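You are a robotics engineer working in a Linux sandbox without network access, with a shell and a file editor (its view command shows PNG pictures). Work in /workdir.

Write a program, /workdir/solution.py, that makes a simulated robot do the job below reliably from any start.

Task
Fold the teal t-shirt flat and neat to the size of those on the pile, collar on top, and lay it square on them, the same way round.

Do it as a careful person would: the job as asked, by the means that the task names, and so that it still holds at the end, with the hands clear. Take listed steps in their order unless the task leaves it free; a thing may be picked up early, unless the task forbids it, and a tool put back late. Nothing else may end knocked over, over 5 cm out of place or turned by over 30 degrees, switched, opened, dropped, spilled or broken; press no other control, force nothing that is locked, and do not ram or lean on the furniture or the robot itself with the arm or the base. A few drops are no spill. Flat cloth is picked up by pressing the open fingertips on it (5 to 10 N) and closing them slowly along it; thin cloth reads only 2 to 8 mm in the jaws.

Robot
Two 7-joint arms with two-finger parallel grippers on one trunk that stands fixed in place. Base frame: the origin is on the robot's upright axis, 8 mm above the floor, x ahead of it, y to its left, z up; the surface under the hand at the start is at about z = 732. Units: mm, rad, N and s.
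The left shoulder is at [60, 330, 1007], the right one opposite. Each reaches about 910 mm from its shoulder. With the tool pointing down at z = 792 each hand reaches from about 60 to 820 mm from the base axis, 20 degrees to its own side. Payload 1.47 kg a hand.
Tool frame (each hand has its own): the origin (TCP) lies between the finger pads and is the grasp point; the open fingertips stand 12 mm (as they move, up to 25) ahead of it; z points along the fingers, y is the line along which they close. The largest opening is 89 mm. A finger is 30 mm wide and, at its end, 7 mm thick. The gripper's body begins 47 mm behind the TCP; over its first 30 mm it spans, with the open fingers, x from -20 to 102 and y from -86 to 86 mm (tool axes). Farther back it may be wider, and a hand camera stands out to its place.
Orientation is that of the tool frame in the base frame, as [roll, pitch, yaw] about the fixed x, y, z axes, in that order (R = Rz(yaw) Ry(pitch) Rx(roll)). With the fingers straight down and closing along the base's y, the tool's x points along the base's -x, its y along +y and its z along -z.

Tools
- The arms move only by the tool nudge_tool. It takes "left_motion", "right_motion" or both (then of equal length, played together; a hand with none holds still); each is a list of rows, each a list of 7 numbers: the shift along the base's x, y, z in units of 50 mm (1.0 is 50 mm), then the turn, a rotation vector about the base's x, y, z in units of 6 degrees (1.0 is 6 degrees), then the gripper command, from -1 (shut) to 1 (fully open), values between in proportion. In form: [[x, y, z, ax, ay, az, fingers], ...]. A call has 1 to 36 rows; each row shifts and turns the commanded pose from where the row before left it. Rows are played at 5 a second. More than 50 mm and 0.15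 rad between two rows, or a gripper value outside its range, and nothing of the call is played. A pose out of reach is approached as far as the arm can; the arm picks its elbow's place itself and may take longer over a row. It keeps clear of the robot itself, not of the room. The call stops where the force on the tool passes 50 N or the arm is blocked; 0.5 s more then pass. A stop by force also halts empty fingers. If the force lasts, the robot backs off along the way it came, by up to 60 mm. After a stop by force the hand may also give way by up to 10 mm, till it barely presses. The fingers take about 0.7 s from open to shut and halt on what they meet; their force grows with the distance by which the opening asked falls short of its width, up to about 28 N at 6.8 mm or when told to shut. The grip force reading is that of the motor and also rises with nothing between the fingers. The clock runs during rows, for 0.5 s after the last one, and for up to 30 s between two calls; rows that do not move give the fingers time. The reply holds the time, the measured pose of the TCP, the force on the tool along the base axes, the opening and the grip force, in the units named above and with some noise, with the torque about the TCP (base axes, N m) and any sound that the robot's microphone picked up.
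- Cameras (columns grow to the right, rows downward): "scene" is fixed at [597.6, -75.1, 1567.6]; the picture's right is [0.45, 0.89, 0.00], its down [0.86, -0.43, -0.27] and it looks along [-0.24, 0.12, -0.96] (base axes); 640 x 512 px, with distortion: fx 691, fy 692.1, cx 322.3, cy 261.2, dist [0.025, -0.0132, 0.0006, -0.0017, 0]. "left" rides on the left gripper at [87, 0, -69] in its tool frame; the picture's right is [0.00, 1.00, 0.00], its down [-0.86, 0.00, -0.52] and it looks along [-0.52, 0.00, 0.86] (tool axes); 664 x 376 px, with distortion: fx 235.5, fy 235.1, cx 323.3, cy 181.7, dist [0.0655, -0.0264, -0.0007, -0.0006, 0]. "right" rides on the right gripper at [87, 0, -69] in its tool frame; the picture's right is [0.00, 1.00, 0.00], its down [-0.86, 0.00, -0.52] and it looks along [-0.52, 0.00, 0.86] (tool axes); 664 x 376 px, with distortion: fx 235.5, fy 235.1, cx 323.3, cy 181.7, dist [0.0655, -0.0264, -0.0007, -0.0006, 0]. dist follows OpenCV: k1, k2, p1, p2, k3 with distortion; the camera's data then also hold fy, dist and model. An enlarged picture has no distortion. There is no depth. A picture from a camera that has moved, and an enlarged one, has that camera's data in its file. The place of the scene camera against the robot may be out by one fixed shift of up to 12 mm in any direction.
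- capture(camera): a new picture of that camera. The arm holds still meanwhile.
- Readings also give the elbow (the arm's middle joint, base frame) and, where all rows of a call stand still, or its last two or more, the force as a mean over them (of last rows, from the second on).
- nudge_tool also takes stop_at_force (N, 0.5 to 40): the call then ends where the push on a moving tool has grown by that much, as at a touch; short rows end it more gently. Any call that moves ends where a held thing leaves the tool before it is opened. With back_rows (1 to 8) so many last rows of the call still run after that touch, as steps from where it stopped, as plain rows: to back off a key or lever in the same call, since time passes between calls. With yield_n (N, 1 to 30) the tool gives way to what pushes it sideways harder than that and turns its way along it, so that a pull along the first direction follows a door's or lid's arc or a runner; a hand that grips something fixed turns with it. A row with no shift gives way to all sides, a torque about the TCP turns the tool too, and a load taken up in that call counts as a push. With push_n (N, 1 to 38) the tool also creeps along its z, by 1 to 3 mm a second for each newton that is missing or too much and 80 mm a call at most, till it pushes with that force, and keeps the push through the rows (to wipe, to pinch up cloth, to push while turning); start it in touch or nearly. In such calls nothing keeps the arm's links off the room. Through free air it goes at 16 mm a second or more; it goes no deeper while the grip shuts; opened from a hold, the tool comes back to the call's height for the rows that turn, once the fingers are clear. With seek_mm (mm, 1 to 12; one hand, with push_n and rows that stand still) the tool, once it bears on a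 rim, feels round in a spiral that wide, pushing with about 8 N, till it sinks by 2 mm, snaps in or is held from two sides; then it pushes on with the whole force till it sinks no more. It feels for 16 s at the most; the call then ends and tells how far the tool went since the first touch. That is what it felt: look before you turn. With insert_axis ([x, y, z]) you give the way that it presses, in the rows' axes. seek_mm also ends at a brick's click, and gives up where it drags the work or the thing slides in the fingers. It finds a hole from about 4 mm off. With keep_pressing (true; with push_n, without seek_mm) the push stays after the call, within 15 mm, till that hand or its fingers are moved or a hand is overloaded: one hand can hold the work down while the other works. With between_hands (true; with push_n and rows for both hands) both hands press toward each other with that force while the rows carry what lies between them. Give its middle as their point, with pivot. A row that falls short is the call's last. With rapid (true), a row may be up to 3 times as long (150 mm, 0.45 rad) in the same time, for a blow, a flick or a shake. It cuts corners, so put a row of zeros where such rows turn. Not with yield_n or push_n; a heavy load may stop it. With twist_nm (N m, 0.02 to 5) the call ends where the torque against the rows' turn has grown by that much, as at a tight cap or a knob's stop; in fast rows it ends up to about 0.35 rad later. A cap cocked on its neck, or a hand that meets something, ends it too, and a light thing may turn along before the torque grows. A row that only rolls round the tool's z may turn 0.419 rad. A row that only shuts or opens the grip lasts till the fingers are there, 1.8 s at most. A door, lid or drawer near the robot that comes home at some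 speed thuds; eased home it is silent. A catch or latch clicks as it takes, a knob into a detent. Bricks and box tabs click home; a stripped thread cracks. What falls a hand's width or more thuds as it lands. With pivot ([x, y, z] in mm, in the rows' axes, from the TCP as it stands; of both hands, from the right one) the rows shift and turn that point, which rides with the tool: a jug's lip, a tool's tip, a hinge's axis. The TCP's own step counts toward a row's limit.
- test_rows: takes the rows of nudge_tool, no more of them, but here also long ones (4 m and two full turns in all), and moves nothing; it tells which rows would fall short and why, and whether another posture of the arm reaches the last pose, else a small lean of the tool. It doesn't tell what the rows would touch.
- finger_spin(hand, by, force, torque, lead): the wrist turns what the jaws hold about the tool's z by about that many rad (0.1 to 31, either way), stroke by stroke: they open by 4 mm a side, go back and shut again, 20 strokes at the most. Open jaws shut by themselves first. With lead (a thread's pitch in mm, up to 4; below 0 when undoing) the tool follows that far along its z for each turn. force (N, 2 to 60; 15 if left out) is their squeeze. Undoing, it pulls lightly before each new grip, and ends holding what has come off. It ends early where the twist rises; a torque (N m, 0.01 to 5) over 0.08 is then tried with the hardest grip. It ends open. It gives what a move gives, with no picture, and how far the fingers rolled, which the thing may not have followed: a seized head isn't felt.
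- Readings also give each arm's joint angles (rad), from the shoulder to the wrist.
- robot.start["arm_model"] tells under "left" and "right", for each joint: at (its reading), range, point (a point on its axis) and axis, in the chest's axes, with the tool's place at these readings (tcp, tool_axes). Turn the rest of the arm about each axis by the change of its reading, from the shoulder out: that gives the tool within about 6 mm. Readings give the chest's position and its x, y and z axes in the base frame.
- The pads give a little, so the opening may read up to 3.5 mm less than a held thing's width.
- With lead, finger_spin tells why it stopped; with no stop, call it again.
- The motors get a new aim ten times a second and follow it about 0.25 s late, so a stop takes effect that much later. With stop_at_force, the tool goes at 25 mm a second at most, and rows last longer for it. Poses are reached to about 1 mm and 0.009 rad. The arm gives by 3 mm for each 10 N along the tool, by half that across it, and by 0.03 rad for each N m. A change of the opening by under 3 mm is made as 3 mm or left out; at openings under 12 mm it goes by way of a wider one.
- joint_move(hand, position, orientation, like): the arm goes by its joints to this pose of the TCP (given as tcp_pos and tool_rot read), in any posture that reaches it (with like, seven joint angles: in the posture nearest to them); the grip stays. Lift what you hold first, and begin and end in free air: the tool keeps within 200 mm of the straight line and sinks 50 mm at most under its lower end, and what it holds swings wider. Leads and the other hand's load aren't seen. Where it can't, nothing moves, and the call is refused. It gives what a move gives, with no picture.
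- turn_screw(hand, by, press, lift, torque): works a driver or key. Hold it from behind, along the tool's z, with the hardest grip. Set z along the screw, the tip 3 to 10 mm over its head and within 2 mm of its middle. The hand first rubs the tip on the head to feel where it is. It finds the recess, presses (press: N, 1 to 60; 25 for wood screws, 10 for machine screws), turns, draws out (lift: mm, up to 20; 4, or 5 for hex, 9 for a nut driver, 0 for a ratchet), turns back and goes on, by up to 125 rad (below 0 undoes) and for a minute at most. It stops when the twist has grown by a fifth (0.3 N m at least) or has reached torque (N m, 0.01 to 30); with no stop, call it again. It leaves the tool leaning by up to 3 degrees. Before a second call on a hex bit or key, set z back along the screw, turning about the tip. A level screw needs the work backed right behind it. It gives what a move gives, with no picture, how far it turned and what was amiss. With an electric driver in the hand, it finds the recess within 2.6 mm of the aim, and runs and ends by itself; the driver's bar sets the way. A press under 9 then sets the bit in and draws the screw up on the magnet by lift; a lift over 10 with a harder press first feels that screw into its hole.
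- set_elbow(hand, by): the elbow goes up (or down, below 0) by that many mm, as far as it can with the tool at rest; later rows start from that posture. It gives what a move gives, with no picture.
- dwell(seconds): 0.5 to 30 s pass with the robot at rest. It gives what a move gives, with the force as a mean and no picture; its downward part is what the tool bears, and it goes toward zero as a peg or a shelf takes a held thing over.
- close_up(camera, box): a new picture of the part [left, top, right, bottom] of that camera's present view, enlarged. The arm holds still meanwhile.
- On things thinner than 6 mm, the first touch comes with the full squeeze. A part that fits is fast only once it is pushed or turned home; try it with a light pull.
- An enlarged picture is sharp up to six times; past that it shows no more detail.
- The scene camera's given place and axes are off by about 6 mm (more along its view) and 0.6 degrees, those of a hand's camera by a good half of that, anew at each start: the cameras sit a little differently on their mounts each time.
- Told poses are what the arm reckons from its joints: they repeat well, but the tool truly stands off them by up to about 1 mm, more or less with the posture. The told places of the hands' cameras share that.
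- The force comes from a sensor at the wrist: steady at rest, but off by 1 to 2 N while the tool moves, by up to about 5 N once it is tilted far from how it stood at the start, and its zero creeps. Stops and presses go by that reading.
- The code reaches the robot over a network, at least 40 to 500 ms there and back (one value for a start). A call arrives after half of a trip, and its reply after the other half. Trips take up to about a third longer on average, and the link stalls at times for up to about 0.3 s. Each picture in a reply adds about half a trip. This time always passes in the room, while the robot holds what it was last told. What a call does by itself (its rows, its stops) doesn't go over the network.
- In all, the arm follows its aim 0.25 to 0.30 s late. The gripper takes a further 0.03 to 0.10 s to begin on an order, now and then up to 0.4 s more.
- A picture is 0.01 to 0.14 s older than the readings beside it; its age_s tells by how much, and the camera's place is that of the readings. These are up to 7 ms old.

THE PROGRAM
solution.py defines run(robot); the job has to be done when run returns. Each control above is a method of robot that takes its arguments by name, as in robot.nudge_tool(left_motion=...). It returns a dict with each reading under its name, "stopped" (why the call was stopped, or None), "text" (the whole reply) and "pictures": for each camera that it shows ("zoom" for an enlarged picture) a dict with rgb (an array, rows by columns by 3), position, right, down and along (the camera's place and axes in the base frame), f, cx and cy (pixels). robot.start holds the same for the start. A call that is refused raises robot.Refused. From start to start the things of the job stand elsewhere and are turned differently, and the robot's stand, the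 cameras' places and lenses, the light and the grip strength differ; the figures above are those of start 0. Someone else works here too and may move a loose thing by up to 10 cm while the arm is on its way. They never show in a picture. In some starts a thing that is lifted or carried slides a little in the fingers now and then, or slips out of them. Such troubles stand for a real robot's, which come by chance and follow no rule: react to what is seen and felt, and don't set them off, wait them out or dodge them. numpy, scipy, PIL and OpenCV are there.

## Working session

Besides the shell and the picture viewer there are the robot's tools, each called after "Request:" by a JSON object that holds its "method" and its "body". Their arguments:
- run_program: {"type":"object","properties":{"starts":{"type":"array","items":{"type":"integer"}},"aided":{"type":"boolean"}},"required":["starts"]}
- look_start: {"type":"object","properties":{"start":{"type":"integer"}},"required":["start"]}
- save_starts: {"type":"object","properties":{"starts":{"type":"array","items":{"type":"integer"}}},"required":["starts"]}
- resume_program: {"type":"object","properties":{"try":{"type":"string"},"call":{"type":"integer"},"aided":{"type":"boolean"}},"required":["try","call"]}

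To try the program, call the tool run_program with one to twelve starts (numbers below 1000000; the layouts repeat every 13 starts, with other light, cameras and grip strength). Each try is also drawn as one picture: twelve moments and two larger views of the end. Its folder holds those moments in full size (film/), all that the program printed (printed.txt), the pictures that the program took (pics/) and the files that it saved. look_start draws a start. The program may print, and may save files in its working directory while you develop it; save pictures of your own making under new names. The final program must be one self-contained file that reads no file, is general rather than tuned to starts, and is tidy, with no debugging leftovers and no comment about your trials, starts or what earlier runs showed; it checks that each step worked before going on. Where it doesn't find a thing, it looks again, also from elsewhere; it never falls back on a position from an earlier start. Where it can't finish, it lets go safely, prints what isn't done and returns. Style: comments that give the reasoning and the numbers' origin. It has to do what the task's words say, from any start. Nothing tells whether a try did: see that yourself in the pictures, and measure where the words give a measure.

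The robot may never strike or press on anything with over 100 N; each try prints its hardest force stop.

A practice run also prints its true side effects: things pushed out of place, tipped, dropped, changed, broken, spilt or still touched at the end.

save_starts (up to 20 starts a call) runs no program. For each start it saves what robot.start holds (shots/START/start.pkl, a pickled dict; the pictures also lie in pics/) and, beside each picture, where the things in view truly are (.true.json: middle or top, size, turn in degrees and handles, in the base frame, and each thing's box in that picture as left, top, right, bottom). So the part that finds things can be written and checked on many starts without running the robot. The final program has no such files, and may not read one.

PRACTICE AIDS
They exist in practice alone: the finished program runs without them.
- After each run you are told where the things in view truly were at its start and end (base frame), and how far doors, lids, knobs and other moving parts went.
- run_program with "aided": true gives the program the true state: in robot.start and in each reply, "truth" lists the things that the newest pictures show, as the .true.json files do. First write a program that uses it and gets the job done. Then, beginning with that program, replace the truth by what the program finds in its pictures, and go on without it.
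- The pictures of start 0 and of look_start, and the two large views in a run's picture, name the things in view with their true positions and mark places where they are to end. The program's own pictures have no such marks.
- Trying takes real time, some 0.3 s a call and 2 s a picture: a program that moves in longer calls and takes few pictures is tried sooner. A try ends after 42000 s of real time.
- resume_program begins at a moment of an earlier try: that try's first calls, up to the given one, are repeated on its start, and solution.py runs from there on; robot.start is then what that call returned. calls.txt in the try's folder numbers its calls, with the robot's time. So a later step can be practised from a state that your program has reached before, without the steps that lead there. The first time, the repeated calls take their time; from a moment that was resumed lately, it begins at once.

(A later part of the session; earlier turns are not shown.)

```bash
cd /workdir && cat src/00_head.py src/40_bench.py
```

```text
"""Folds the teal t-shirt and lays it on the pile of folded ones.

1. Survey: the cameras find the shirt, the table's edges and the pile, and a hand feels how high these are.
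2. Spread: both hands lift the shirt by two corners and trail it out, till its neck shows. Hung by its
   shoulders, it is then laid flat and face down.
3. Fold: the two sides go in, then the collar end goes over onto the hem.
4. Stack: the folded shirt is turned like the pile, carried onto it and patted down.

Each step is checked in new pictures. One that failed is repeated, or else the shirt is spread out anew.

Lengths are in mm and angles in rad. A place is (x, y) in the base frame; a height counts from the table top.
"""
import contextlib
import itertools
import re
from functools import partial

import cv2
import numpy as np
from scipy import ndimage, optimize
from scipy.spatial import cKDTree
from scipy.spatial.transform import Rotation

HANDS = ("left", "right")
OTHER = {"left": "right", "right": "left"}
UP = np.array([0.0, 0.0, 1.0])
NEVER = 999.0  # a lean, cost or distance beyond all real ones


class Setback(Exception):
    """A step did not work; the shirt can be taken up again from where it lies."""


class OutOfReach(Setback):
    """A step cannot be done in the way asked; nothing has moved."""


class GiveUp(Exception):
    """The job cannot be finished."""


# ------------------------------------------------------------------ geometry

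def norm(v):
    return np.linalg.norm(v, axis=-1)


def lack(value, wanted):
    return np.maximum(wanted - value, 0)


def unit(v):
    return np.asarray(v, float) / max(norm(v), 1e-9)


def direction(angle):
    return np.stack([np.cos(angle), np.sin(angle)], -1)


def bearing(v):
    v = np.asarray(v)
    return np.arctan2(v[..., 1], v[..., 0])


def wrap(angle):
    return (angle + np.pi) % (2 * np.pi) - np.pi


def leftward(v):
    """v turned by a quarter turn, anticlockwise as seen from above."""
    v = np.asarray(v)
    return np.stack([-v[..., 1], v[..., 0]], -1)


def turn(axis, angle):
    return Rotation.from_rotvec(np.asarray(axis, float) * angle).as_matrix()


def turn_between(start, end):
    return Rotation.from_matrix(end @ start.T).as_rotvec()


def swing(towards, angle):
    """The turn that swings downward-pointing fingertips towards a level direction."""
    return turn([towards[1], -towards[0], 0.0], angle)


def tool(heading, lean=0.0):
    """Fingers down, camera side towards heading, tips swung that way by lean."""
    return swing(direction(heading), lean) @ turn(UP, heading) @ np.diag([1.0, -1.0, -1.0])


# ------------------------------------------------------------------ the bench

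EYE_HEIGHT = 520.0   # from here a hand camera shows the whole flat shirt clear of its fingers
LEAST_PIXELS = 1500  # half of the heaped shirt, seen from 0.7 m


class Grip:
    """A pinch: the pose with the jaws open, the pose with them shut, and the held spot in tool axes."""

    def __init__(self, hand, start, shut, closing, spot, strain):
        self.hand, self.start, self.shut, self.closing, self.strain = hand, start, shut, closing, strain
        self.place, self.z = spot[:2], spot[2]
        self.spot = (spot - shut.point) @ shut.rot

    def pose(self, spot, turned):
        """The pose that brings the held spot there, with the tool turned from how it took hold."""
        rot = turned @ self.shut.rot
        return Pose(spot - rot @ self.spot, rot, 0)


class Bench:
    """The table, the pile on it, and the plain things the hands do there."""

    def __init__(self, robot):
        self.robot = robot
        self.arms = Arms(robot)
        self.z = 750.0           # the usual height of a table, till it is seen and felt
        self.pile_height = 42.0  # likewise for a pile of two shirts
        self.where = None        # the shirt's last known place
        self.pile = None         # the frame of the pile's top shirt
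        self.plan = None         # the grid for these two maps of distances:
        self.table_map = self.pile_map = None

    def at(self, place, height):
        return np.array([place[0], place[1], self.z + height])

    def on_table(self, places):
        """How far places lie within the table's edge."""
        return self.plan.read(self.table_map, places)

    def off_pile(self, places):
        """How far places lie outside the pile's top shirt."""
        return self.plan.read(self.pile_map, places)

    def room(self, places):
        """Distance from the table's edge or the pile, whose lower shirts stick out a little."""
        return np.minimum(self.on_table(places), self.off_pile(places) - 20)

    def ground(self, place):
        return self.pile_height if self.off_pile(place) < 0 else 0

    def free_place(self, near, radius, cost):
        """The place with this much room round it that is nearest, counting cost(places) as distance."""
        places = self.plan.xy[::2, ::2].reshape(-1, 2)
        return places[np.argmin(norm(places - near) + 10 * lack(self.room(places), radius) + cost(places))]

    def go(self, path):
        stopped = self.arms.go(path)
        if stopped:
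            raise Setback(stopped)

    # Finding things

    def survey(self):
        """Finds the shirt, the table's height and edges, and the pile."""
        arms, first = self.arms, self.robot.start["pictures"]
        pictures = [arms.prepared(hand, first[hand]) for hand in HANDS]
        self.search(pictures + [balanced(first["scene"])])
        # The nearer hand can bring the shirt some 220 mm closer to the other before the table ends.
        if arms.distance(OTHER[arms.nearer(self.where)], self.where) > REACH + 220:
            raise GiveUp("only one hand reaches the shirt, and spreading it out takes two")
        self.settle(self.viewpoints(self.where))
        near = [arms.picture(hand) for hand in HANDS]
        # Two sight lines to the heap give a first height, close enough to start feeling for the table.
        heap = meeting_point([p["position"] for p in near], [rays(p, middle_pixel(shirt_pixels(p)))[0] for p in near])
        log('heap', heap) #D
        self.where, self.z = heap[:2], heap[2]
        self.map_table(pictures + near)
        self.spot_pile(near)
        self.feel_table(Sight(near, self.where, self.z))
        for aside in (0, -300, 300):
            if aside:
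                near.append(self.look_down(self.where + aside * leftward(unit(self.where))))
            self.map_table(pictures + near)
            if self.spot_pile(near) and self.measure_pile():
                break
        else:
            raise GiveUp("there is no pile of folded shirts in view")
        # The middle of a folded shirt lies 2 mm lower than its collar and folds.
        self.pile_height = self.feel(arms.nearer(self.pile.origin), self.pile.origin, self.pile_height) + 2 - self.z
        show('table', self.plan, self.plan.lay(near[-1], self.z, near[-1]['rgb'])[0], [self.table_edge, self.pile.place(FOLDED)]) #D

    def look_down(self, place, height=EYE_HEIGHT):
        """One picture from straight above a place."""
        hand = self.arms.nearer(place)
        self.arms.go([(self.viewpoints(place, hand, height), BRISK)])
        return self.arms.picture(hand)

    def search(self, pictures=()):
        """Finds the shirt roughly: in these pictures, or else by looking all round the robot at arm's length."""
        around = (self.look_down(620 * direction(angle)) for angle in np.radians((0, -45, -90, -20, 20, 45, 90)))
        for picture in itertools.chain(sorted(pictures, key=lambda p: -shirt_pixels(p).sum()), around):
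            pixels = shirt_pixels(picture)
            if pixels.sum() > LEAST_PIXELS:
                self.where = on_plane(picture, middle_pixel(pixels), self.z)[0]
                return
        raise GiveUp("there is no teal shirt in view")

    def settle(self, poses):
        """Takes the arms to these poses in their easiest posture. One may have to wait for the other."""
        waiting = list(poses)
        for hand in 2 * waiting:
            if hand in waiting:
                with contextlib.suppress(self.robot.Refused):
                    self.arms.swing_to(hand, poses[hand])
                    waiting.remove(hand)
        if waiting:
            self.arms.go([(poses, BRISK)])

    def map_table(self, pictures):
        self.plan = plan = Top(self.where, 900, 5.0)
        seen = np.zeros((plan.size, plan.size), bool)
        for picture in pictures:
            shirt = shirt_pixels(picture)
            if shirt.sum() > LEAST_PIXELS:
                patch = grown(table_pixels(picture["rgb"], shirt, picture["clear"]), 3)  # blur ate the rim
                seen |= plan.lay(picture, self.z, patch.astype(np.float32))[0] > 0.5
        if not seen.any():
            raise GiveUp("the shirt does not lie on a table")
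        edge = cv2.convexHull(plan.outline(seen).astype(np.float32))[:, 0]
        self.table_edge = edge #D
        self.table_map, self.pile_map = plan.depth(plan.fill(edge)), np.full(seen.shape, NEVER)

    def pile_colour(self, top, picture):
        """Where a picture shows the pile's top shirt. Its outline is that of its rounded edges, 10 mm down."""
        _, printed = cloth_score(picture["rgb"])
        colour = coloured(picture["rgb"]) & ~grown(printed, 3) & picture["clear"]
        laid = top.lay(picture, self.z + self.pile_height - 10, colour.astype(np.float32))[0]
        return (laid > 0.5) & (self.on_table(top.xy) > -30)

    def spot_pile(self, pictures):
        """Finds the pile roughly: the largest patch on the table that has a strong colour but is not the shirt."""
        pile = largest(opened(np.any([self.pile_colour(self.plan, picture) for picture in pictures], 0), 4))
        if pile.any():
            self.pile, self.pile_map = Frame(self.plan.point(middle_pixel(pile)), 0), -self.plan.depth(pile)
        return pile.any()

    def measure_pile(self):
        """Measures the pile from straight above, where its height does not shift its outline."""
        place = self.pile.origin
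        for height in (380, EYE_HEIGHT, 380, 450):  # close up first; from higher if part of it is out of view
            top = Top(place, 320, 2.0)
            mask = self.pile_colour(top, self.look_down(place, height))
            mask &= grown(largest(opened(mask, 12)), 12)
            if not mask.any():
                continue
            edge = top.outline(mask)
            pile, miss = fit_folded(edge, np.radians(cv2.minAreaRect(np.float32(edge))[2] + np.arange(0, 360, 90)))
            place = pile.origin
            log('pile', pile.origin, np.degrees(wrap(pile.angle)), miss, np.ptp(pile.own(top.outline(mask)), axis=0), _DBG.get('pile')) #D
            if miss < 2 * top.pitch and 0.75 < top.area(mask) / FOLDED_AREA < 1.15:
                self.pile, self.pile_map = pile, -self.plan.depth(self.plan.fill(pile.place(FOLDED)))
                return True
        return False

    def pile_moved(self, picture, margin):
        """Whether a picture shows the pile beyond its known outline, or bare table within it."""
        top = Top(self.pile.origin, 260, 4.0)
        colour = opened(self.pile_colour(top, picture), 3)
        # What is dark is a hand, and hides the pile as the shirt does.
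        shown = picture["clear"] & ~grown(cloth_score(picture["rgb"])[0] > TEAL, 6) & (picture["rgb"].min(2) > 90)
        bare = ~colour & (top.lay(picture, self.z + self.pile_height - 10, shown.astype(np.float32))[0] > 0.99)
        off = self.off_pile(top.xy)
        beyond = ndimage.binary_propagation(colour & (off < 0), mask=colour) & (off > margin)
        log('pile moved?', top.area(beyond), top.area(bare & (off < -margin))) #D
        return top.area(beyond | bare & (off < -margin)) > 1000  # a strip of 5 mm along one side

    def feel(self, hand, place, height):
        """Touches what the pictures put at this height, to within 40 mm; returns its true z."""
        arms = self.arms
        above = arms.eased(hand, Pose(self.at(place, height + 40), tool(bearing(arms.outward(hand, place))), 18))
        high = arms.eased(hand, above.moved(100 * UP))
        self.go([({hand: high}, BRISK), ({hand: above}, 30)])
        if not arms.go([({hand: above.moved(-100 * UP)}, 3)], stop_at_force=4):  # twice the sensor's error
            raise GiveUp("the table is not where the pictures put it")
        z = arms.measured(hand).lowest()
        log('felt', self.z + height, z) #D
        self.go([({hand: high}, CARRY)])
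        return z

    def feel_table(self, sight):
        """Finds the table's height by touching a place near the hand where it stands upright and meets nothing else."""
        places = self.plan.xy[::4, ::4].reshape(-1, 2)
        room = np.minimum(self.room(places), cKDTree(sight.top.xy[sight.mask][::7]).query(places)[0])
        cost = (norm(places - self.arms.aim["left"].point[:2]) + 50 * self.arms.lean_needed("left", places, self.z)
                + 20 * lack(room, 130))
        self.z = self.feel("left", places[np.argmin(cost)], 0)
        self.arms.floor = self.z + 110  # a wrist's radius, and room for the pile under it

    def aside(self, busy, places):
        """The pose, by hand, that keeps an idle hand 350 mm to the side while the busy ones work at these places."""
        poses = {}
        for hand in set(HANDS) - set(busy):
            home = self.arms.shoulder[hand][1]
            out = max(np.max(np.sign(home) * np.asarray(places)[:, 1]) + 350, abs(home))
            point = self.at((420, np.sign(home) * out), 400)
            poses[hand] = self.arms.eased(hand, Pose(point, tool(bearing(self.arms.outward(hand, point)), 0.3), WIDE))
        return poses

    def viewpoints(self, place, only=None, height=EYE_HEIGHT):
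        """Poses that look at a place: from both sides, or with only one hand from straight above."""
        hands = [only] if only else HANDS
        views = self.aside(hands, [place])
        for hand in hands:
            eye = place if only else place + (-40, 200 if hand == "left" else -200)
            views[hand] = self.arms.viewpoint(hand, self.at(eye, height), self.at(place, 0))
        return views

    def look(self, height=8):
        """Looks at the shirt, whose edges lie about this high over its support, till all of it is in view."""
        arms, sight = self.arms, None
        for _ in range(3):
            # On the pile it is seen just as the pile was measured, so that the camera's errors cancel.
            ground = self.ground(self.where)
            only = arms.nearer(self.pile.origin) if ground else None
            views = self.viewpoints(self.where, only)
            if any(norm(arms.aim[hand].point - pose.point) > 50 for hand, pose in views.items()):
                arms.go([(views, BRISK)])
            self.settle({hand: pose for hand, pose in views.items() if arms.cramped(hand)})
            pictures = {hand: arms.picture(hand) for hand in ([only] if only else HANDS)}
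            try:
< truncated lines 324-357 >
...or hands in itertools.permutations(HANDS, len(places)):
            at = dict(zip(hands, places))
            crossed = len(at) == 2 and self.abreast(at["left"], at["right"]) < -0.6
            efforts.append(NEVER * crossed + sum(self.strain(hand, place) for hand, place in at.items()))
        return np.min(efforts, 0, initial=2 * NEVER)

    # Taking hold and letting go

    def grips(self, place, across, opening, slack, sweep=True, rake=0.0, hands=HANDS):
        """The ways to pinch at place, shutting along `across` or up to slack off it.

        With sweep, one finger stays at the place and the other comes to it, moving along `across`;
        rake lifts the first of them, for thick cloth. Far places need a lean. The tool leans only
        about its closing line, so that both fingertips still meet the table."""
        found = []
        for hand in hands:
            if self.on_table(place) < 5 or self.arms.lean_needed(hand, place, self.z) == NEVER:
                continue
            outward, spot = bearing(self.arms.outward(hand, place)), self.at(place, self.ground(place))
            own = []
            for flip, off in itertools.product((0, np.pi), np.linspace(-slack, slack, 7)):
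                heading = wrap(bearing(leftward(across)) + flip + off - outward)
                if abs(heading) > WRIST_TURN:
                    continue
                closing = direction(bearing(across) + off)
                # Leant farther, the camera (one way) or the wrist (the other) would near the table.
                for lean in np.radians(np.arange(-18, 49, 6)):
                    rot = swing(closing, rake) @ tool(outward + heading, lean)
                    # A leaning finger touches with its rear corner, so that is what goes to the place.
                    ahead = 0.7 * FINGER_HALF * np.clip(lean / 0.35, -1, 1) * direction(outward + heading)
                    shut = Pose(self.at(place + ahead, 0), rot, 0).resting(spot[2])
                    travel = sweep * opening / 2 * rot[:, 1] * np.sign(rot[:2, 1] @ closing)
                    start = shut.moved(-travel, opening).resting(spot[2])
                    if self.arms.reaches(hand, start) and self.clear_of_pile(start):
                        own.append(Grip(hand, start, shut, closing, spot, abs(lean) + abs(off) + abs(heading) / 20))
            found += sorted(own, key=lambda grip: grip.strain)[:24]
        return found

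    def edge_grips(self, edge, inward, bite, slack, **options):
        """The ways to take an edge: one finger holds the cloth down, the other turns the edge up against it.

        That one sets out 10 mm beyond the edge, which allows for the cameras' errors."""
        return self.grips(edge + bite * inward, inward, bite + 10, slack, **options)

    def heap_grips(self, corner, inward, bite, **options):
        """The ways to take a crumpled corner: between both fingers, at almost any angle."""
        return self.grips(corner + bite * inward, leftward(inward), 50, 1.35, sweep=False, **options)

    def clear_of_pile(self, pose):
        """Whether the fingers are over the pile, or beside it and the 15 mm by which its lower shirts stick out."""
        fingers = np.array([(x, y * (pose.opening / 2 + thick), z) for x in (-FINGER_HALF, FINGER_HALF)
                            for y in (-1, 1) for thick, z in ((7, 0), (20, -self.pile_height))])
        return (pose.lowest() > self.z + self.pile_height - 1
                or self.off_pile(pose.point[:2] + fingers @ pose.rot[:2].T).min() > 16)

    def spares_pile(self, steps):
        return all(self.clear_of_pile(a[hand].towards(b[hand], share))
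                   for a, b in zip(steps, steps[1:]) for hand in a for share in (0.33, 0.66, 1))

    def held(self, grip, place, height, turned=STRAIGHT):
        """The pose that holds the pinched spot there, leant as reach demands, with the camera off the table."""
        pose = grip.pose(self.at(place, height), turned)
        dip = np.arcsin(-pose.rot[2, 0]) - 0.4  # tipped by 0.4 rad towards its camera, the body is 25 mm up
        if dip > 0:
            pose.rot = swing(unit(pose.rot[:2, 0]), dip) @ pose.rot
        pose = grip.pose(self.at(place, height), self.arms.eased(grip.hand, pose).rot @ grip.shut.rot.T)
        ground = self.ground(place)
        return pose.resting(max(pose.lowest(), self.z + np.clip(height, ground, ground + 12)))

    def twisted(self, grip, place, angle):
        """The tool's turn about the upright by this angle, or as far as the wrist follows at that place."""
        heading = wrap(bearing(grip.shut.rot[:, 0]) - bearing(self.arms.outward(grip.hand, place)))
        return turn(UP, np.clip(heading + angle, -WRIST_TURN, WRIST_TURN) - heading)

    def choose(self, spots, route, tests=8, steady=0.7):
        """The easiest grips on one or two spots that can follow a route, with the poses along it.

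        route(spot's number, grip) gives the (place, height, turn of the tool) to pass; steady weighs
        a lean on the way against one in taking hold."""
        arms = self.arms

        def able(number, grips):
            for grip in grips:
                steps = route(number, grip)
                poses = [self.held(grip, *step) for step in steps]
                if all(arms.stretch(grip.hand, pose) < arms.span + 8 for pose in poses):
                    leant = max(norm(turn_between(turned @ grip.shut.rot, pose.rot))
                                for (_, _, turned), pose in zip(steps, poses))
                    yield grip.strain + steady * leant + (arms.stretch(grip.hand, grip.shut) / 900) ** 2, grip, poses

        choices = []
        for choice in itertools.product(*itertools.starmap(able, enumerate(spots))):
            costs, grips, poses = zip(*choice)
            gap = np.inf
            if len(grips) == 2:
                gap = 0 if grips[0].hand == grips[1].hand else min(a.gap(b) for a, b in zip(*poses))
            if gap > HAND_GAP:
                steps = [{grip.hand: pose for grip, pose in zip(grips, step)} for step in zip(*poses)]
                choices.append((sum(costs) + 3 / gap, {grip.hand: grip for grip in grips}, steps))
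        refused = []
        for _, grips, steps in sorted(choices, key=lambda choice: choice[0]):
            # When the same hands have failed at the same spots again and again, the others get their turn.
            if refused.count(list(grips)) >= tests:
                continue
            path = self.approach(grips, steps) + [({hand: grip.start for hand, grip in grips.items()}, CARRY)]
            path += [(step, CARRY) for step in steps]
            if arms.hands_clear(path + self.rise(steps[-1])) and self.spares_pile(steps):
                if arms.can(path):
                    log('grips', _, [(h, int(np.degrees(bearing(g.shut.rot[:, 0]))), int(np.degrees(np.arcsin(np.clip(g.shut.rot[2, 0], -1, 1)))), int(np.degrees(np.arccos(np.clip(-steps[-1][h].rot[2, 2], -1, 1))))) for h, g in grips.items()]) #D
                    return grips, steps
                refused.append(list(grips))
        log('no way', [len(s) for s in spots], len(choices), len(refused)) #D
        raise OutOfReach("the hands cannot get to the cloth there")

    def drawn_back(self, hand, pose, height):
        """A pose above this one and nearer to the hand's own shoulder, where it is not under the other arm."""
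        return self.arms.eased(hand, pose.moved(np.append(-0.5 * height * self.arms.outward(hand, pose.point), height)))

    def approach(self, grips, steps):
        """The path that brings the open jaws over any heap to just above the cloth, and an idle hand out of the way."""
        high = {hand: self.drawn_back(hand, grip.start, 85) for hand, grip in grips.items()}
        high.update(self.aside(grips, [self.where] + [pose.point[:2] for step in steps for pose in step.values()]))
        return [(high, BRISK), ({hand: grip.start.moved(24 * UP) for hand, grip in grips.items()}, 40)]

    def pinch(self, grips, steps, heap=False, layers=0.0, deeper=0.0, least=EMPTY):
        """Presses the open fingertips on the cloth and shuts them along it, rising by `layers` at the end.

        The cloth must then keep the jaws `least` apart."""
        arms = self.arms
        path = self.approach(grips, steps)
        # The arm gives 0.3 mm for each N, so flat cloth gets 5 to 8 N when the fingertips are sent 1.2 mm under
        # the table top. A leaning tool gives more; a folded shirt is thicker and needs less.
        level = {hand: (-0.5 if layers else -1.2 - min(2 * norm(grip.shut.rot[:2, 2]), 0.8)) - deeper
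                 for hand, grip in grips.items()}

        def pressed(hands):
            return {hand: grips[hand].start.moved(level[hand] * UP) for hand in hands}

        if heap:  # its thickness is unknown and has to be felt
            self.go(path)
            path, feeling = [], list(grips)
            while feeling and (stopped := arms.go([(pressed(feeling), 5)], stop_at_force=5)):
                for hand in list(feeling):
                    height = arms.aim[hand].lowest() - grips[hand].z
                    if f"{OTHER[hand]} hand" not in stopped or height < 3:
                        level[hand] = max(height - 2.5, -1.5)
                        feeling.remove(hand)
        path.append((pressed(grips), 8.2))
        for share in (0.25, 0.5, 0.75, 1, 1):
            rise = layers * max(2 * share - 1, 0)
            path.append(({hand: grip.start.towards(grip.shut, share).resting(grip.z + level[hand] + rise)
                          for hand, grip in grips.items()}, 20))
        self.go(path)
        if min(arms.measured(hand).opening for hand in grips) < least:
            self.go(self.release({hand: arms.aim[hand].moved(5 * UP) for hand in grips},
                                 [-grip.closing for grip in grips.values()], 20 + 3 * layers))
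            raise Setback("the jaws caught too little cloth")

    def check_hold(self, hands):
        for hand in hands:
            if not self.arms.holds(hand):
                raise Setback(f"the {hand} hand has lost the cloth")

    def release(self, poses, outwards, stroke, opening=26, levelled=True):
        """The legs that undo a pinch: the outer finger draws off, the inner one strokes the edge flat.

        The jaws then come level and open wider, so that no cloth goes up with them."""
        ajar, off, clear = {}, {}, {}
        for (hand, pose), outward in zip(poses.items(), outwards):
            closing = pose.rot[:, 1] * np.sign(pose.rot[:2, 1] @ outward)
            level = swing(unit(closing[:2]), -np.arcsin(closing[2]) * levelled) @ pose.rot
            for leg, way, rot, jaws, rise in ((ajar, 0, pose.rot, opening, 0), (off, stroke, pose.rot, 44, 0),
                                              (clear, stroke + 12, level, 60, 14)):
                for share in np.linspace(1, 0, 11):  # beside the pile the stroke is cut short
                    point = pose.point + share * (jaws / 2 * closing + np.append(way * outward, 0))
                    leg[hand] = self.arms.eased(hand, Pose(point, rot, jaws)).resting(pose.lowest() + rise)
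                    if self.clear_of_pile(leg[hand]):
                        break
        return [(ajar, 12), (off, 14), (clear, 22)] + self.rise(clear)

    def rise(self, poses):
        """The legs from the cloth back to where the hands see it: up along the fingers, then each to its own side."""
        above, back = {}, {}
        for hand, pose in poses.items():
            above[hand] = self.arms.eased(hand, pose.moved(45 * np.append(-pose.rot[:2, 2], 1)))
            aside = np.sign(self.arms.shoulder[hand][1]) * leftward(self.arms.outward(hand, pose.point))
            back[hand] = self.drawn_back(hand, above[hand].moved(np.append(40 * aside, 0)), 60)
        return [(above, 26), (back, BRISK), (self.viewpoints(self.where), BRISK)]

    def slide(self, sight, goal, twist):
        """Lays one hand's open fingertips on the folded shirt, slides it to the goal and turns it there."""
        arms = self.arms
        options = []
        for hand, by in itertools.product(HANDS, (twist, twist - np.sign(twist) * 2 * np.pi)):
            first = bearing(arms.outward(hand, goal)) - by / 2
            places = np.linspace(sight.centre, goal, 3)[[0, 1, 2, 2, 2, 2, 2]]
            poses = [Pose(self.at(place, 0), tool(first + by * share), WIDE)
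                     for place, share in zip(places, (0, 0, 0, 0.25, 0.5, 0.75, 1))]
            options.append((abs(by) + max(arms.stretch(hand, pose) for pose in poses) / 100, hand, poses))
        for _, hand, poses in sorted(options, key=lambda option: option[0]):
            path = [({hand: poses[0].resting(self.z + 140), **self.aside([hand], [sight.centre, goal])}, BRISK),
                    ({hand: poses[0].resting(self.z + 30)}, 35)]
            if arms.can(path + [({hand: pose.resting(self.z + 8)}, 20) for pose in poses]):
                break
        else:
            raise OutOfReach("no hand can turn the shirt where it lies")
        self.go(path)
        # The pads grip cloth far better than the table does, so a light touch takes all of it along.
        arms.go([({hand: poses[0].resting(self.z + 1)}, 4)], stop_at_force=3.5)
        level = arms.aim[hand].lowest()
        self.where = goal
        log('spin', hand, sight.centre, goal, level - self.z) #D
        self.go([({hand: pose.resting(level)}, 20) for pose in poses[1:]] + self.rise({hand: poses[-1].resting(level)}))
        _DBG['name'] = 'spun' #D

    def let_go(self):
        """Sets down what hangs from the hands, on free table in easy reach, opens them and takes them up."""
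        arms, now = self.arms, dict(self.arms.aim)
        holding = [hand for hand in HANDS if arms.holds(hand) and now[hand].point[2] > self.z + 130]
        if holding:
            middle = np.mean([now[hand].point[:2] for hand in holding], 0)
            self.where = self.free_place(middle, CUFF_TOP[0], lambda places: 10 * sum(
                arms.lean_needed(hand, places + offset, self.z)
                for hand in HANDS for offset in (0, now[hand].point[:2] - middle)))
            over = {hand: arms.eased(hand, pose.moved(np.append(self.where - middle, 0))) for hand, pose in now.items()}
            down = {hand: arms.eased(hand, over[hand].resting(self.z + 70)) for hand in holding}  # a heap's height
            arms.go([(over, CARRY), (down, 35)])
        ajar = {hand: pose.moved(3 * UP, max(pose.opening, 35)) for hand, pose in arms.aim.items()}
        above = {hand: self.drawn_back(hand, pose, lack(pose.point[2], self.z + 180)) for hand, pose in ajar.items()}
        arms.go([(ajar, 25), (above, 35)])

    def recover(self):
        """After a setback: lets go, and goes back to look at the shirt with the arms in their easiest posture."""
        self.let_go()
        views = self.viewpoints(self.where)
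        self.arms.go([(views, BRISK)])
        self.settle(views)
```

```bash
cd /workdir && sed -n 1,330p src/50_job.py
```

```text
# -------------------------------------------------------------------- the job

V = dict(one=False, redo=False, mess=None, tries=7) #D
CREASE = WIDTH / 2 - 6  # where a side is folded; the loop of the fold adds 6 mm
RAKE = 0.25             # lifts the inner finger by the folded shirt's thickness, 13 mm over a 50 mm opening
SIDE_SPOTS = np.array([(HEM[0], 35), (225, 310)])  # about where the hands take a side: at the hem and at the cuff


class Lay:
    """Where cloth is trailed out: its held edge ends at origin, and it runs off from there along `along`."""

    def __init__(self, origin, line, side):
        # line points from the right hand to the left; the cloth lies to its left (side 1) or right (-1).
        self.origin, self.line = origin, line
        self.along = direction(line + side * np.pi / 2)

    def place(self, left, back):
        return self.origin + np.multiply.outer(back, self.along) + np.multiply.outer(left, direction(self.line))


def arch(start, shift, top, end, change=(0, 0, 0)):
    """The steps that carry cloth over a crease and down to the height `end`, while the tool turns by `change`."""
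    shape = (0.03, 0.3), (0.15, 0.7), (0.35, 1), (0.65, 1), (0.85, 0.7), (0.97, 0.3), (1, 0)  # half an ellipse
    return [(start + share * shift, rise * top + (1 - rise) * end * (share > 0.5), turn(change, min(1, 1.5 * share)))
            for share, rise in shape]


class Job(Bench):
    leeway = 1.0  # a factor on the limits for neatness; it grows each time the job is begun anew

    # Spreading the shirt out

    def folding_effort(self, spot):
        """How hard it is to fold a flat shirt whose own point (u, v) lies at spot(u, v)."""
        # The shoulders weigh most: they need both hands at once, while a side can be folded in two goes.
        cost = 0.5 * self.effort(spot(65, 400), spot(-65, 400)) + 0.2 * self.effort(spot(65, 30), spot(-65, 30))
        for side in (1, -1):
            hem, cuff = (spot(side * u, v) for u, v in SIDE_SPOTS)
            cost += 0.3 * np.minimum(self.effort(hem, cuff), 400 + self.effort(hem) + self.effort(cuff))
            cost += lack(self.off_pile(cuff), 100) ** 2 / 50 + lack(self.on_table(cuff), 30)  # room for a finger
        return cost

    def places_to_lay(self, shape, span, sides, later):
        """Where cloth of this shape can be laid, best first. later(lay) is the cost of the next steps there."""
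        arms = self.arms
        depth = shape[:, 1].max()
        cover = traced(shape, 45)
        cover = np.vstack([cover, (cover + cover.mean(0)) / 2])
        places = self.plan.xy[::3, ::3].reshape(-1, 2)
        places = places[(self.room(places) > -15) & (self.effort(places) < 200)]
        found = []
        for line, side in itertools.product(np.radians(np.arange(20, 161, 10)), sides):
            lay = Lay(places, line, side)
            # Trailed cloth lands within about 50 mm of its aim, so it is kept that far from the pile and the edge.
            under = Lay(places[:, None], line, side).place(*cover.T)
            margin = self.on_table(under).min(1)
            cost = later(lay) + 3 * lack(self.off_pile(under).min(1), 55)
            cost += 0.6 * lack(margin, 45) + lack(margin, 5) ** 2 / 10
            # The hands should stand upright, in the middle of their reach, and side by side.
            ends, starts = ([lay.place(u, back) for u in (span / 2, -span / 2)] for back in (0, 0.95 * depth + 25))
            for hand, end, start in zip(HANDS, ends, starts):
                cost += 0.5 * arms.lean_needed(hand, end, self.z) + 0.1 * arms.lean_needed(hand, start, self.z + depth)
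                cost += np.abs(arms.distance(hand, end) - 520) / 100
            cost += 200 * lack(self.abreast(*starts), 0.35) + 60 * (1 - self.abreast(*ends))
            found.append((cost.min(), Lay(places[np.argmin(cost)], line, side)))
        found.sort(key=lambda option: option[0])
        log('lays', [(int(c), int(np.degrees(l.line)), int(np.sign(l.along[0]))) for c, l in found[:5]]) #D
        return [lay for cost, lay in found[:6] if cost < 600]

    def spread(self, spots, depth, lays, give, run, heap=False):
        """Lifts the shirt by two spots (the left hand's first), pulls them apart by up to `give`, and trails it out.

        It hangs `depth` deep and is trailed over `run`. Returns the direction in which it then lies."""
        arms = self.arms
        if not all(spots):
            raise OutOfReach("the hands cannot get to the cloth there")
        left, right = (grips[0].place for grips in spots)
        span, middle, top = norm(left - right), (left + right) / 2, depth + 30
        first = np.pi / 2 + wrap(bearing(left - right) - np.pi / 2)

        def step(grip, centre, line, span, height):
            place = centre + (span if grip.hand == "left" else -span) / 2 * direction(line)
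            return place, height, self.twisted(grip, place, line - first)

        def over(grip, back, span, height):
            return step(grip, lay.place(0, back), lay.line, span, height)

        def trail(grip, span):
            # The hands sink about as fast as they go on. Their last step goes back a little, or what
            # hangs ahead of the fingers would be tucked under.
            stages = (run, depth), (run - 0.37 * depth, 0.52 * depth), (run - 0.95 * depth + 65, 50), (-12, 35), (0, 7)
            return [over(grip, back, span, height) for back, height in stages]

        def route(_, grip):
            shift, twist = lay.place(0, run) - middle, lay.line - first
            lift = [step(grip, middle + shift * share, first + twist * share, span - 8, top * share ** 0.6)
                    for share in (0.33, 0.66, 1)]
            return [(grip.place, 25, STRAIGHT)] + lift + trail(grip, span)[1::2]

        for lay in lays:
            with contextlib.suppress(OutOfReach):
                grips, steps = self.choose(spots, route, tests=4)
                break
        else:
            raise OutOfReach("there is no place in reach to lay the shirt")
        log('lay', lay.origin, np.degrees(lay.line), lay.along, span) #D

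        def poses(both):
            return {hand: self.held(grip, *mine) for (hand, grip), mine in zip(grips.items(), both)}

        self.pinch(grips, steps, heap)
        self.go([(steps[0], 30)] + [(lifted, 60) for lifted in steps[1:4]])
        self.check_hold(HANDS)
        # 2.5 N pulls the edge straight. The hands run on a little, and a pinch lets go at about 6 N.
        widest = min(span + give, 520)  # from a corner of the hem to the other side's cuff
        arms.go([(poses(over(grip, run, widest, top) for grip in grips.values()), 4)], stop_at_force=2.5)
        self.check_hold(HANDS)
        taut = norm(np.subtract(*(arms.aim[hand].point + arms.aim[hand].rot @ grips[hand].spot for hand in HANDS)))
        log('span', taut - 10) #D
        path = [(poses(both), CARRY) for both in zip(*(trail(grip, taut - 10) for grip in grips.values()))]
        self.where = lay.place(0, depth / 2)
        self.go(path + self.release(path[-1][0], [-lay.along] * 2, 22))
        return lay.along

    @staticmethod
    def face_down(sight, left, right):
        """The sides of the line between two held places on which the shirt may be laid, to come face down."""
        side = leftward(unit(left - right)) @ (sight.centre - left)
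        if abs(side) < 90:  # it is still a heap, and may fall open either way
            return 1, -1
        return [-np.sign(side) if sight.print_area > PRINT_AREA / 6 else np.sign(side)]

    def by_corners(self, sight, corners, heap):
        spots = []
        for hand, corner in zip(HANDS, corners):
            inward = sight.inward(corner)
            spots.append(self.heap_grips(corner, inward, 16, hands=[hand]) if heap
                         else self.edge_grips(corner, inward, 30, 1.0, hands=[hand]))
        # Corners not much farther apart than the hem is long let the shirt hang at full length. Held wider,
        # as by its sleeves, it hangs less deep, and a heap's corners lie between the two.
        if not heap and norm(corners[0] - corners[1]) <= 2 * HEM[0] + 40:
            span, depth, shape = 2 * HEM[0] - 40, NECK[1], OUTLINE - (0, 15)
        else:
            span, depth = (380, 370) if heap else (450, 350)
            shape = np.array([(-1, 0), (1, 0), (0.8, 1), (-0.8, 1)]) * (span / 2 + 30, depth - 20)
        lays = self.places_to_lay(shape, span, self.face_down(sight, *corners),
                                  lambda lay: 0.7 * self.effort(*(lay.place(u, depth - 50) for u in (150, -150))))
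        return self.spread(spots, depth, lays, 260, 0.95 * depth, heap=True)

    @staticmethod
    def corner_pairs(sight, trailing):
        """Pairs of corners to take a shapeless shirt by, best first.

        What hung lowest, and now trails, is the shirt's other end, so taking its two corners soon leads to the hem."""
        way = np.zeros(2) if trailing is None else trailing
        pairs = sorted(itertools.combinations(sight.tips(), 2),
                       key=lambda pair: -norm(pair[0] - pair[1]) - sum(pair) @ way)
        if trailing is not None:
            pairs.insert(0, [sight.edge[np.argmax(sight.edge @ (way + side * leftward(way)))] for side in (0.8, -0.8)])
        return [(a, b) for a, b in pairs if norm(a - b) > 120][:6]  # two hands need that much room

    def by_shoulders(self, sight, shoulders, neck):
        """Hung by its shoulders, the shirt loses its twists and its sleeves fall out."""
        span = norm(shoulders[0] - shoulders[1])
        depth = np.interp(span / 2, (NECK[0], CUFF_TOP[0]), (NECK[1], CUFF_TOP[1])) + 10  # its weight stretches it
        shape = (0, depth - 25) - np.clip(OUTLINE, (-HEM[0], 0), (HEM[0], NECK[1]))
        belly = neck.place((0, -330))  # towards here the jaws shut square to the shoulders' seams
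        spots = [self.edge_grips(place, unit(belly - place), 18, 1.0, hands=[hand])
                 for hand, place in zip(HANDS, shoulders)]
        lays = self.places_to_lay(shape, span, self.face_down(sight, *shoulders),
                                  lambda lay: self.folding_effort(lambda u, v: lay.place(u, depth - 25 - v)))
        return self.spread(spots, depth, lays, 70, 1.06 * depth)  # a little dragging pulls it smooth

    def drag(self, sight, corner, stages):
        """Takes the shirt with one hand by a corner, carries that through (place, height) stages and lets it go."""
        inward = sight.inward(corner)
        grips, steps = self.choose([self.heap_grips(corner, inward, 22)],
                                   lambda _, grip: [(*stage, STRAIGHT) for stage in [(grip.place, 30)] + stages])
        self.pinch(grips, steps, heap=True)
        self.where = (stages[-2][0] + stages[-1][0]) / 2 if len(stages) > 2 else sight.centre
        self.go([(step, CARRY) for step in steps] + self.release(steps[-1], [-inward], 0))

    def bring(self, sight, pair, trailing):
        """Drags the one of two corners that its hand hardly gets to into that hand's reach."""
        hand, corner = max(zip(HANDS, pair), key=lambda option: self.strain(*option))
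        goal = self.free_place(corner, WIDE / 2, lambda places: 6 * self.strain(hand, places))
        log('bring', hand, corner, goal) #D
        # Dragged by more than half of its width, the shirt gathers into a rope.
        if self.strain(hand, corner) < 30 or not 30 < norm(goal - corner) < 260:
            raise OutOfReach("dragging a corner would not help")
        self.drag(sight, corner, [(goal, 30), (goal, 8)])
        return trailing

    def fetch(self, sight):
        """Lifts the shirt with one hand, by whatever corner it reaches, and trails it out between the two hands."""
        # It hangs 520 mm deep at most, and is laid out over half of that.
        far = OTHER[self.arms.nearer(sight.centre)]
        start = self.free_place(sight.centre, 90, lambda places: (
            3 * self.strain(far, places) + 2 * np.abs(self.arms.distance(far, places) - 550)))
        end = self.free_place(sight.centre, 130, lambda places: (
            3 * self.effort(places, np.broadcast_to(start, places.shape)) + 5 * np.abs(norm(places - start) - 260)))
        log('fetch', start, end) #D
        for corner in sorted(sight.tips(), key=self.effort) + [sight.edge[0]]:
            if V['mess'] is not None: corner = sight.centre + V['mess']; V['mess'] = None; end = start #D
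            with contextlib.suppress(OutOfReach):
                return self.drag(sight, corner, [(sight.centre, 520), (start, 520), (start, 400), (end, 30)])
        raise GiveUp("the hands cannot get to the shirt")

    def open_out(self, sight, ways):
        """Spreads the shirt in the first of these ways that is in reach; returns that way and where it then trails."""
        for step, pair, more in ways:
            _DBG['name'] = step.__name__.replace('by_', ''); log('by', _DBG['name']) #D
            with contextlib.suppress(OutOfReach):
                return step, step(sight, pair if self.hands_for(*pair) == HANDS else pair[::-1], more)
        _DBG['name'] = 'fetch'; log('by fetch') #D
        return self.fetch, self.fetch(sight)

    def as_flat(self, sight, neck, limit):
        """The shirt's frame if it lies flat and face down where it can be folded, else None."""
        shirt = Frame(neck.place((0, -NECK[1])), neck.angle)
        borne = self.on_table(shirt.place(BODY_TRACE)) > 0  # what overhangs droops out of shape
        if borne.mean() < 0.6 or sight.print_area > PRINT_AREA / 10:
            return None
        shirt, miss = fit_outline(sight.edge, BODY_TRACE[borne], [shirt])
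        body, effort = shirt.place(BODY_TRACE), self.folding_effort(lambda u, v: shirt.place((u, v)))
        log('flat?', miss, min(sight.reach(shirt, (side, 0), 200, 380) for side in (1, -1)), effort, sight.area, self.room(shirt.place(BODY_TRACE)).min()) #D
        clear = self.on_table(body).min() > -SIDE_SPOTS[0, 1] and self.off_pile(body).min() > 5
        return shirt if miss < limit and effort < 520 and clear else None  # shoulders out of reach cost more

    def flatten(self):
        """Gets the shirt flat and face down where it can be folded; returns the sight of it and its frame."""
        # A flat body misses its outline by 2 to 3 mm, one with a tucked corner by 4. What hanging does not cure
        # is put up with in the end. A curled sleeve does no harm, as it ends up inside the folds.
        trailing, hung, failed, limit = None, 0, 0, 3.2
        for _ in range(16):
            sight, ways = self.look(4), []
            # Without its sleeves and a corner the shirt still covers three quarters of its area.
            if sight.area > 0.74 * FLAT_AREA and (neck := sight.neck()):
                if hung and (shirt := self.as_flat(sight, neck, limit)):
                    return sight, shirt
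                trailing = -neck.along
                if hung < 2:
                    ways.append((self.by_shoulders, sight.beside(neck, 165), neck))  # just beyond the sleeves' seams
            ways += [(self.by_corners, pair, trailing is None) for pair in self.corner_pairs(sight, trailing)]
            if ways and trailing is not None:
                ways.insert(1, (self.bring, ways[0][1], trailing))
            if V['mess'] is not None: ways = [] #D
            try:
                step, trailing = self.open_out(sight, ways[max(failed - 1, 0):])  # after two failures, another way
                hung, failed = {self.by_shoulders: hung + 1, self.bring: hung}.get(step, 0), 0
                limit += 0.35 * (step == self.by_shoulders)
            except Setback:
                log('setback', __import__('sys').exc_info()[1]) #D
                self.recover()
                trailing, failed = None, failed + 1
        self.look() #D
        raise GiveUp("the shirt would not lie flat")

    # Folding. A repeated attempt bites a little farther in and presses a little harder.

    def fold(self, spots, route, way, stroke, attempt):
        grips, steps = self.choose(spots, route)
        self.pinch(grips, steps, deeper=0.5 * attempt, least=1.7)  # a doubled edge reads 2 mm; less slips out
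        self.go([(step, 35) for step in steps])
        path = self.release(steps[-1], [way] * 2, stroke)
        room = self.arms.hands_clear(path) and self.arms.can(path)  # under the other arm a hand has to stay tipped
        self.go(self.release(steps[-1], [way] * 2, stroke, levelled=room))

    @staticmethod
    def as_strip(shirt, touched, folded, sight):
        """Checks that the shirt lies flat with these sides folded in; returns the sight of it and its frame."""
        unmoved = np.all([side * BODY_TRACE[:, 0] < CREASE - 18 for side in touched], 0)
        creases = [(side * CREASE, v) for side in folded for v in range(10, 400, 20)]
        shirt, miss = fit_outline(sight.edge, np.vstack([BODY_TRACE[unmoved], *creases]),
                                  [shirt, Frame(sight.centre - NECK[1] / 2 * shirt.along, shirt.angle)])
        own = shirt.own(sight.edge)
        log('widths', miss, np.ptp(own[:, 1]), np.array([[sight.reach(shirt, (s, 0), v - 10, v + 10) for v in (15, 100, 200, 300, 385)] for s in (1, -1)])) #D
        if miss > 6.5 or abs(np.ptp(own[:, 1]) - NECK[1]) > SIZE_LIMIT:  # twice the miss of a flat body
            raise Setback("the shirt no longer lies flat")
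        for side in touched:
            narrowest = min(sight.reach(shirt, (side, 0), v - 10, v + 10) for v in (100, 200, 300, 385))
            # The first crease may run 3 degrees askew, for the second is made parallel to it.
            widest = np.max(side * own[:, 0] - (len(folded) < 2) * 0.05 * (NECK[1] - own[:, 1]))
            if narrowest < WIDTH / 2 - SIZE_LIMIT or side in folded and 2 * widest > WIDTH + SIZE_LIMIT:
                raise Setback("a side is not folded as it should be")
        return sight, shirt

    def fold_side(self, side, sight, shirt, attempt):
        """Folds in what still sticks out on one side: by cuff and hem at once, or else by the first of them."""
        out = side * shirt.across
        own = shirt.own(sight.edge)
        # A sleeve that hangs over the table's edge is taken by its root. It doubles back, and is turned in next time.
        overhung = self.on_table(shirt.place(SIDE_SPOTS[1] * (side, 1))) < -20
        doubled = overhung and sight.reach(shirt, (side, 0), 190, 210) < HEM[0] - 25
        # The cuff is taken just below its outermost point, and high enough for the shoulder to come along.
        outermost = own[np.argmax(side * own[:, 0] * (own[:, 1] > ARMPIT[1] - 20)), 1]
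        cuff = np.clip(outermost - 10, 295, 300 if overhung and not doubled else 345)
        hem = 45 + 8 * attempt
        other = sight.reach(shirt, (-side, 0), hem, hem + 20)
        second = other < HEM[0] - 25

        def spot(v):
            edge = sight.edge_along(shirt.place((0, v)), out)
            edge = edge - lack(self.on_table(edge), 12) * out
            log('side', shirt.own(edge).round()) #D
            # The first side may stay a little wide, since the second makes up for it.
            if side * shirt.own(edge)[0] < landing(v)[0] + (18 if second or doubled else 30):
                raise OutOfReach("nothing sticks out there")
            return self.edge_grips(edge, -out, (22 if v == hem else 18) + 3 * attempt, 0.8)

        def landing(v):
            # The crease and the height of letting go. The second hem makes up for a wide first one, and
            # the second cuff is dropped from over the first, which a stroke would crumple.
            if v == hem:
                return CREASE - second * max(other - CREASE - 4, 0), 7
            return (CREASE - 2, 26) if second else (CREASE, 9)

        def route(number, grip):
            crease, end = landing(marks[number])
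            # Jaws set askew bite deeper with one corner. On the way they come square, and tip over with the cloth.
            skew = bearing(-out) - bearing(grip.closing)
            now = side * shirt.own(grip.place)[0]
            flat = SIDE_SPOTS[1, 0] - 25 if doubled and marks[number] == cuff else now
            radius = (now + flat) / 2 - crease - FINGER_HALF * abs(np.sin(skew))
            tipped = swing(out, 0.5) @ tool(bearing(grip.shut.rot[:, 0]) + skew)
            # At half the height of a circle the cloth stays slack, and does not drag the shirt along.
            return arch(grip.place, -2 * radius * out, 15 + radius / 2, end, turn_between(grip.shut.rot, tipped))

        for marks in [(cuff, hem)] * (attempt < 3) + [(cuff,), (CUFF_LOW[1] + 25,), (hem,)]:
            with contextlib.suppress(OutOfReach):
```

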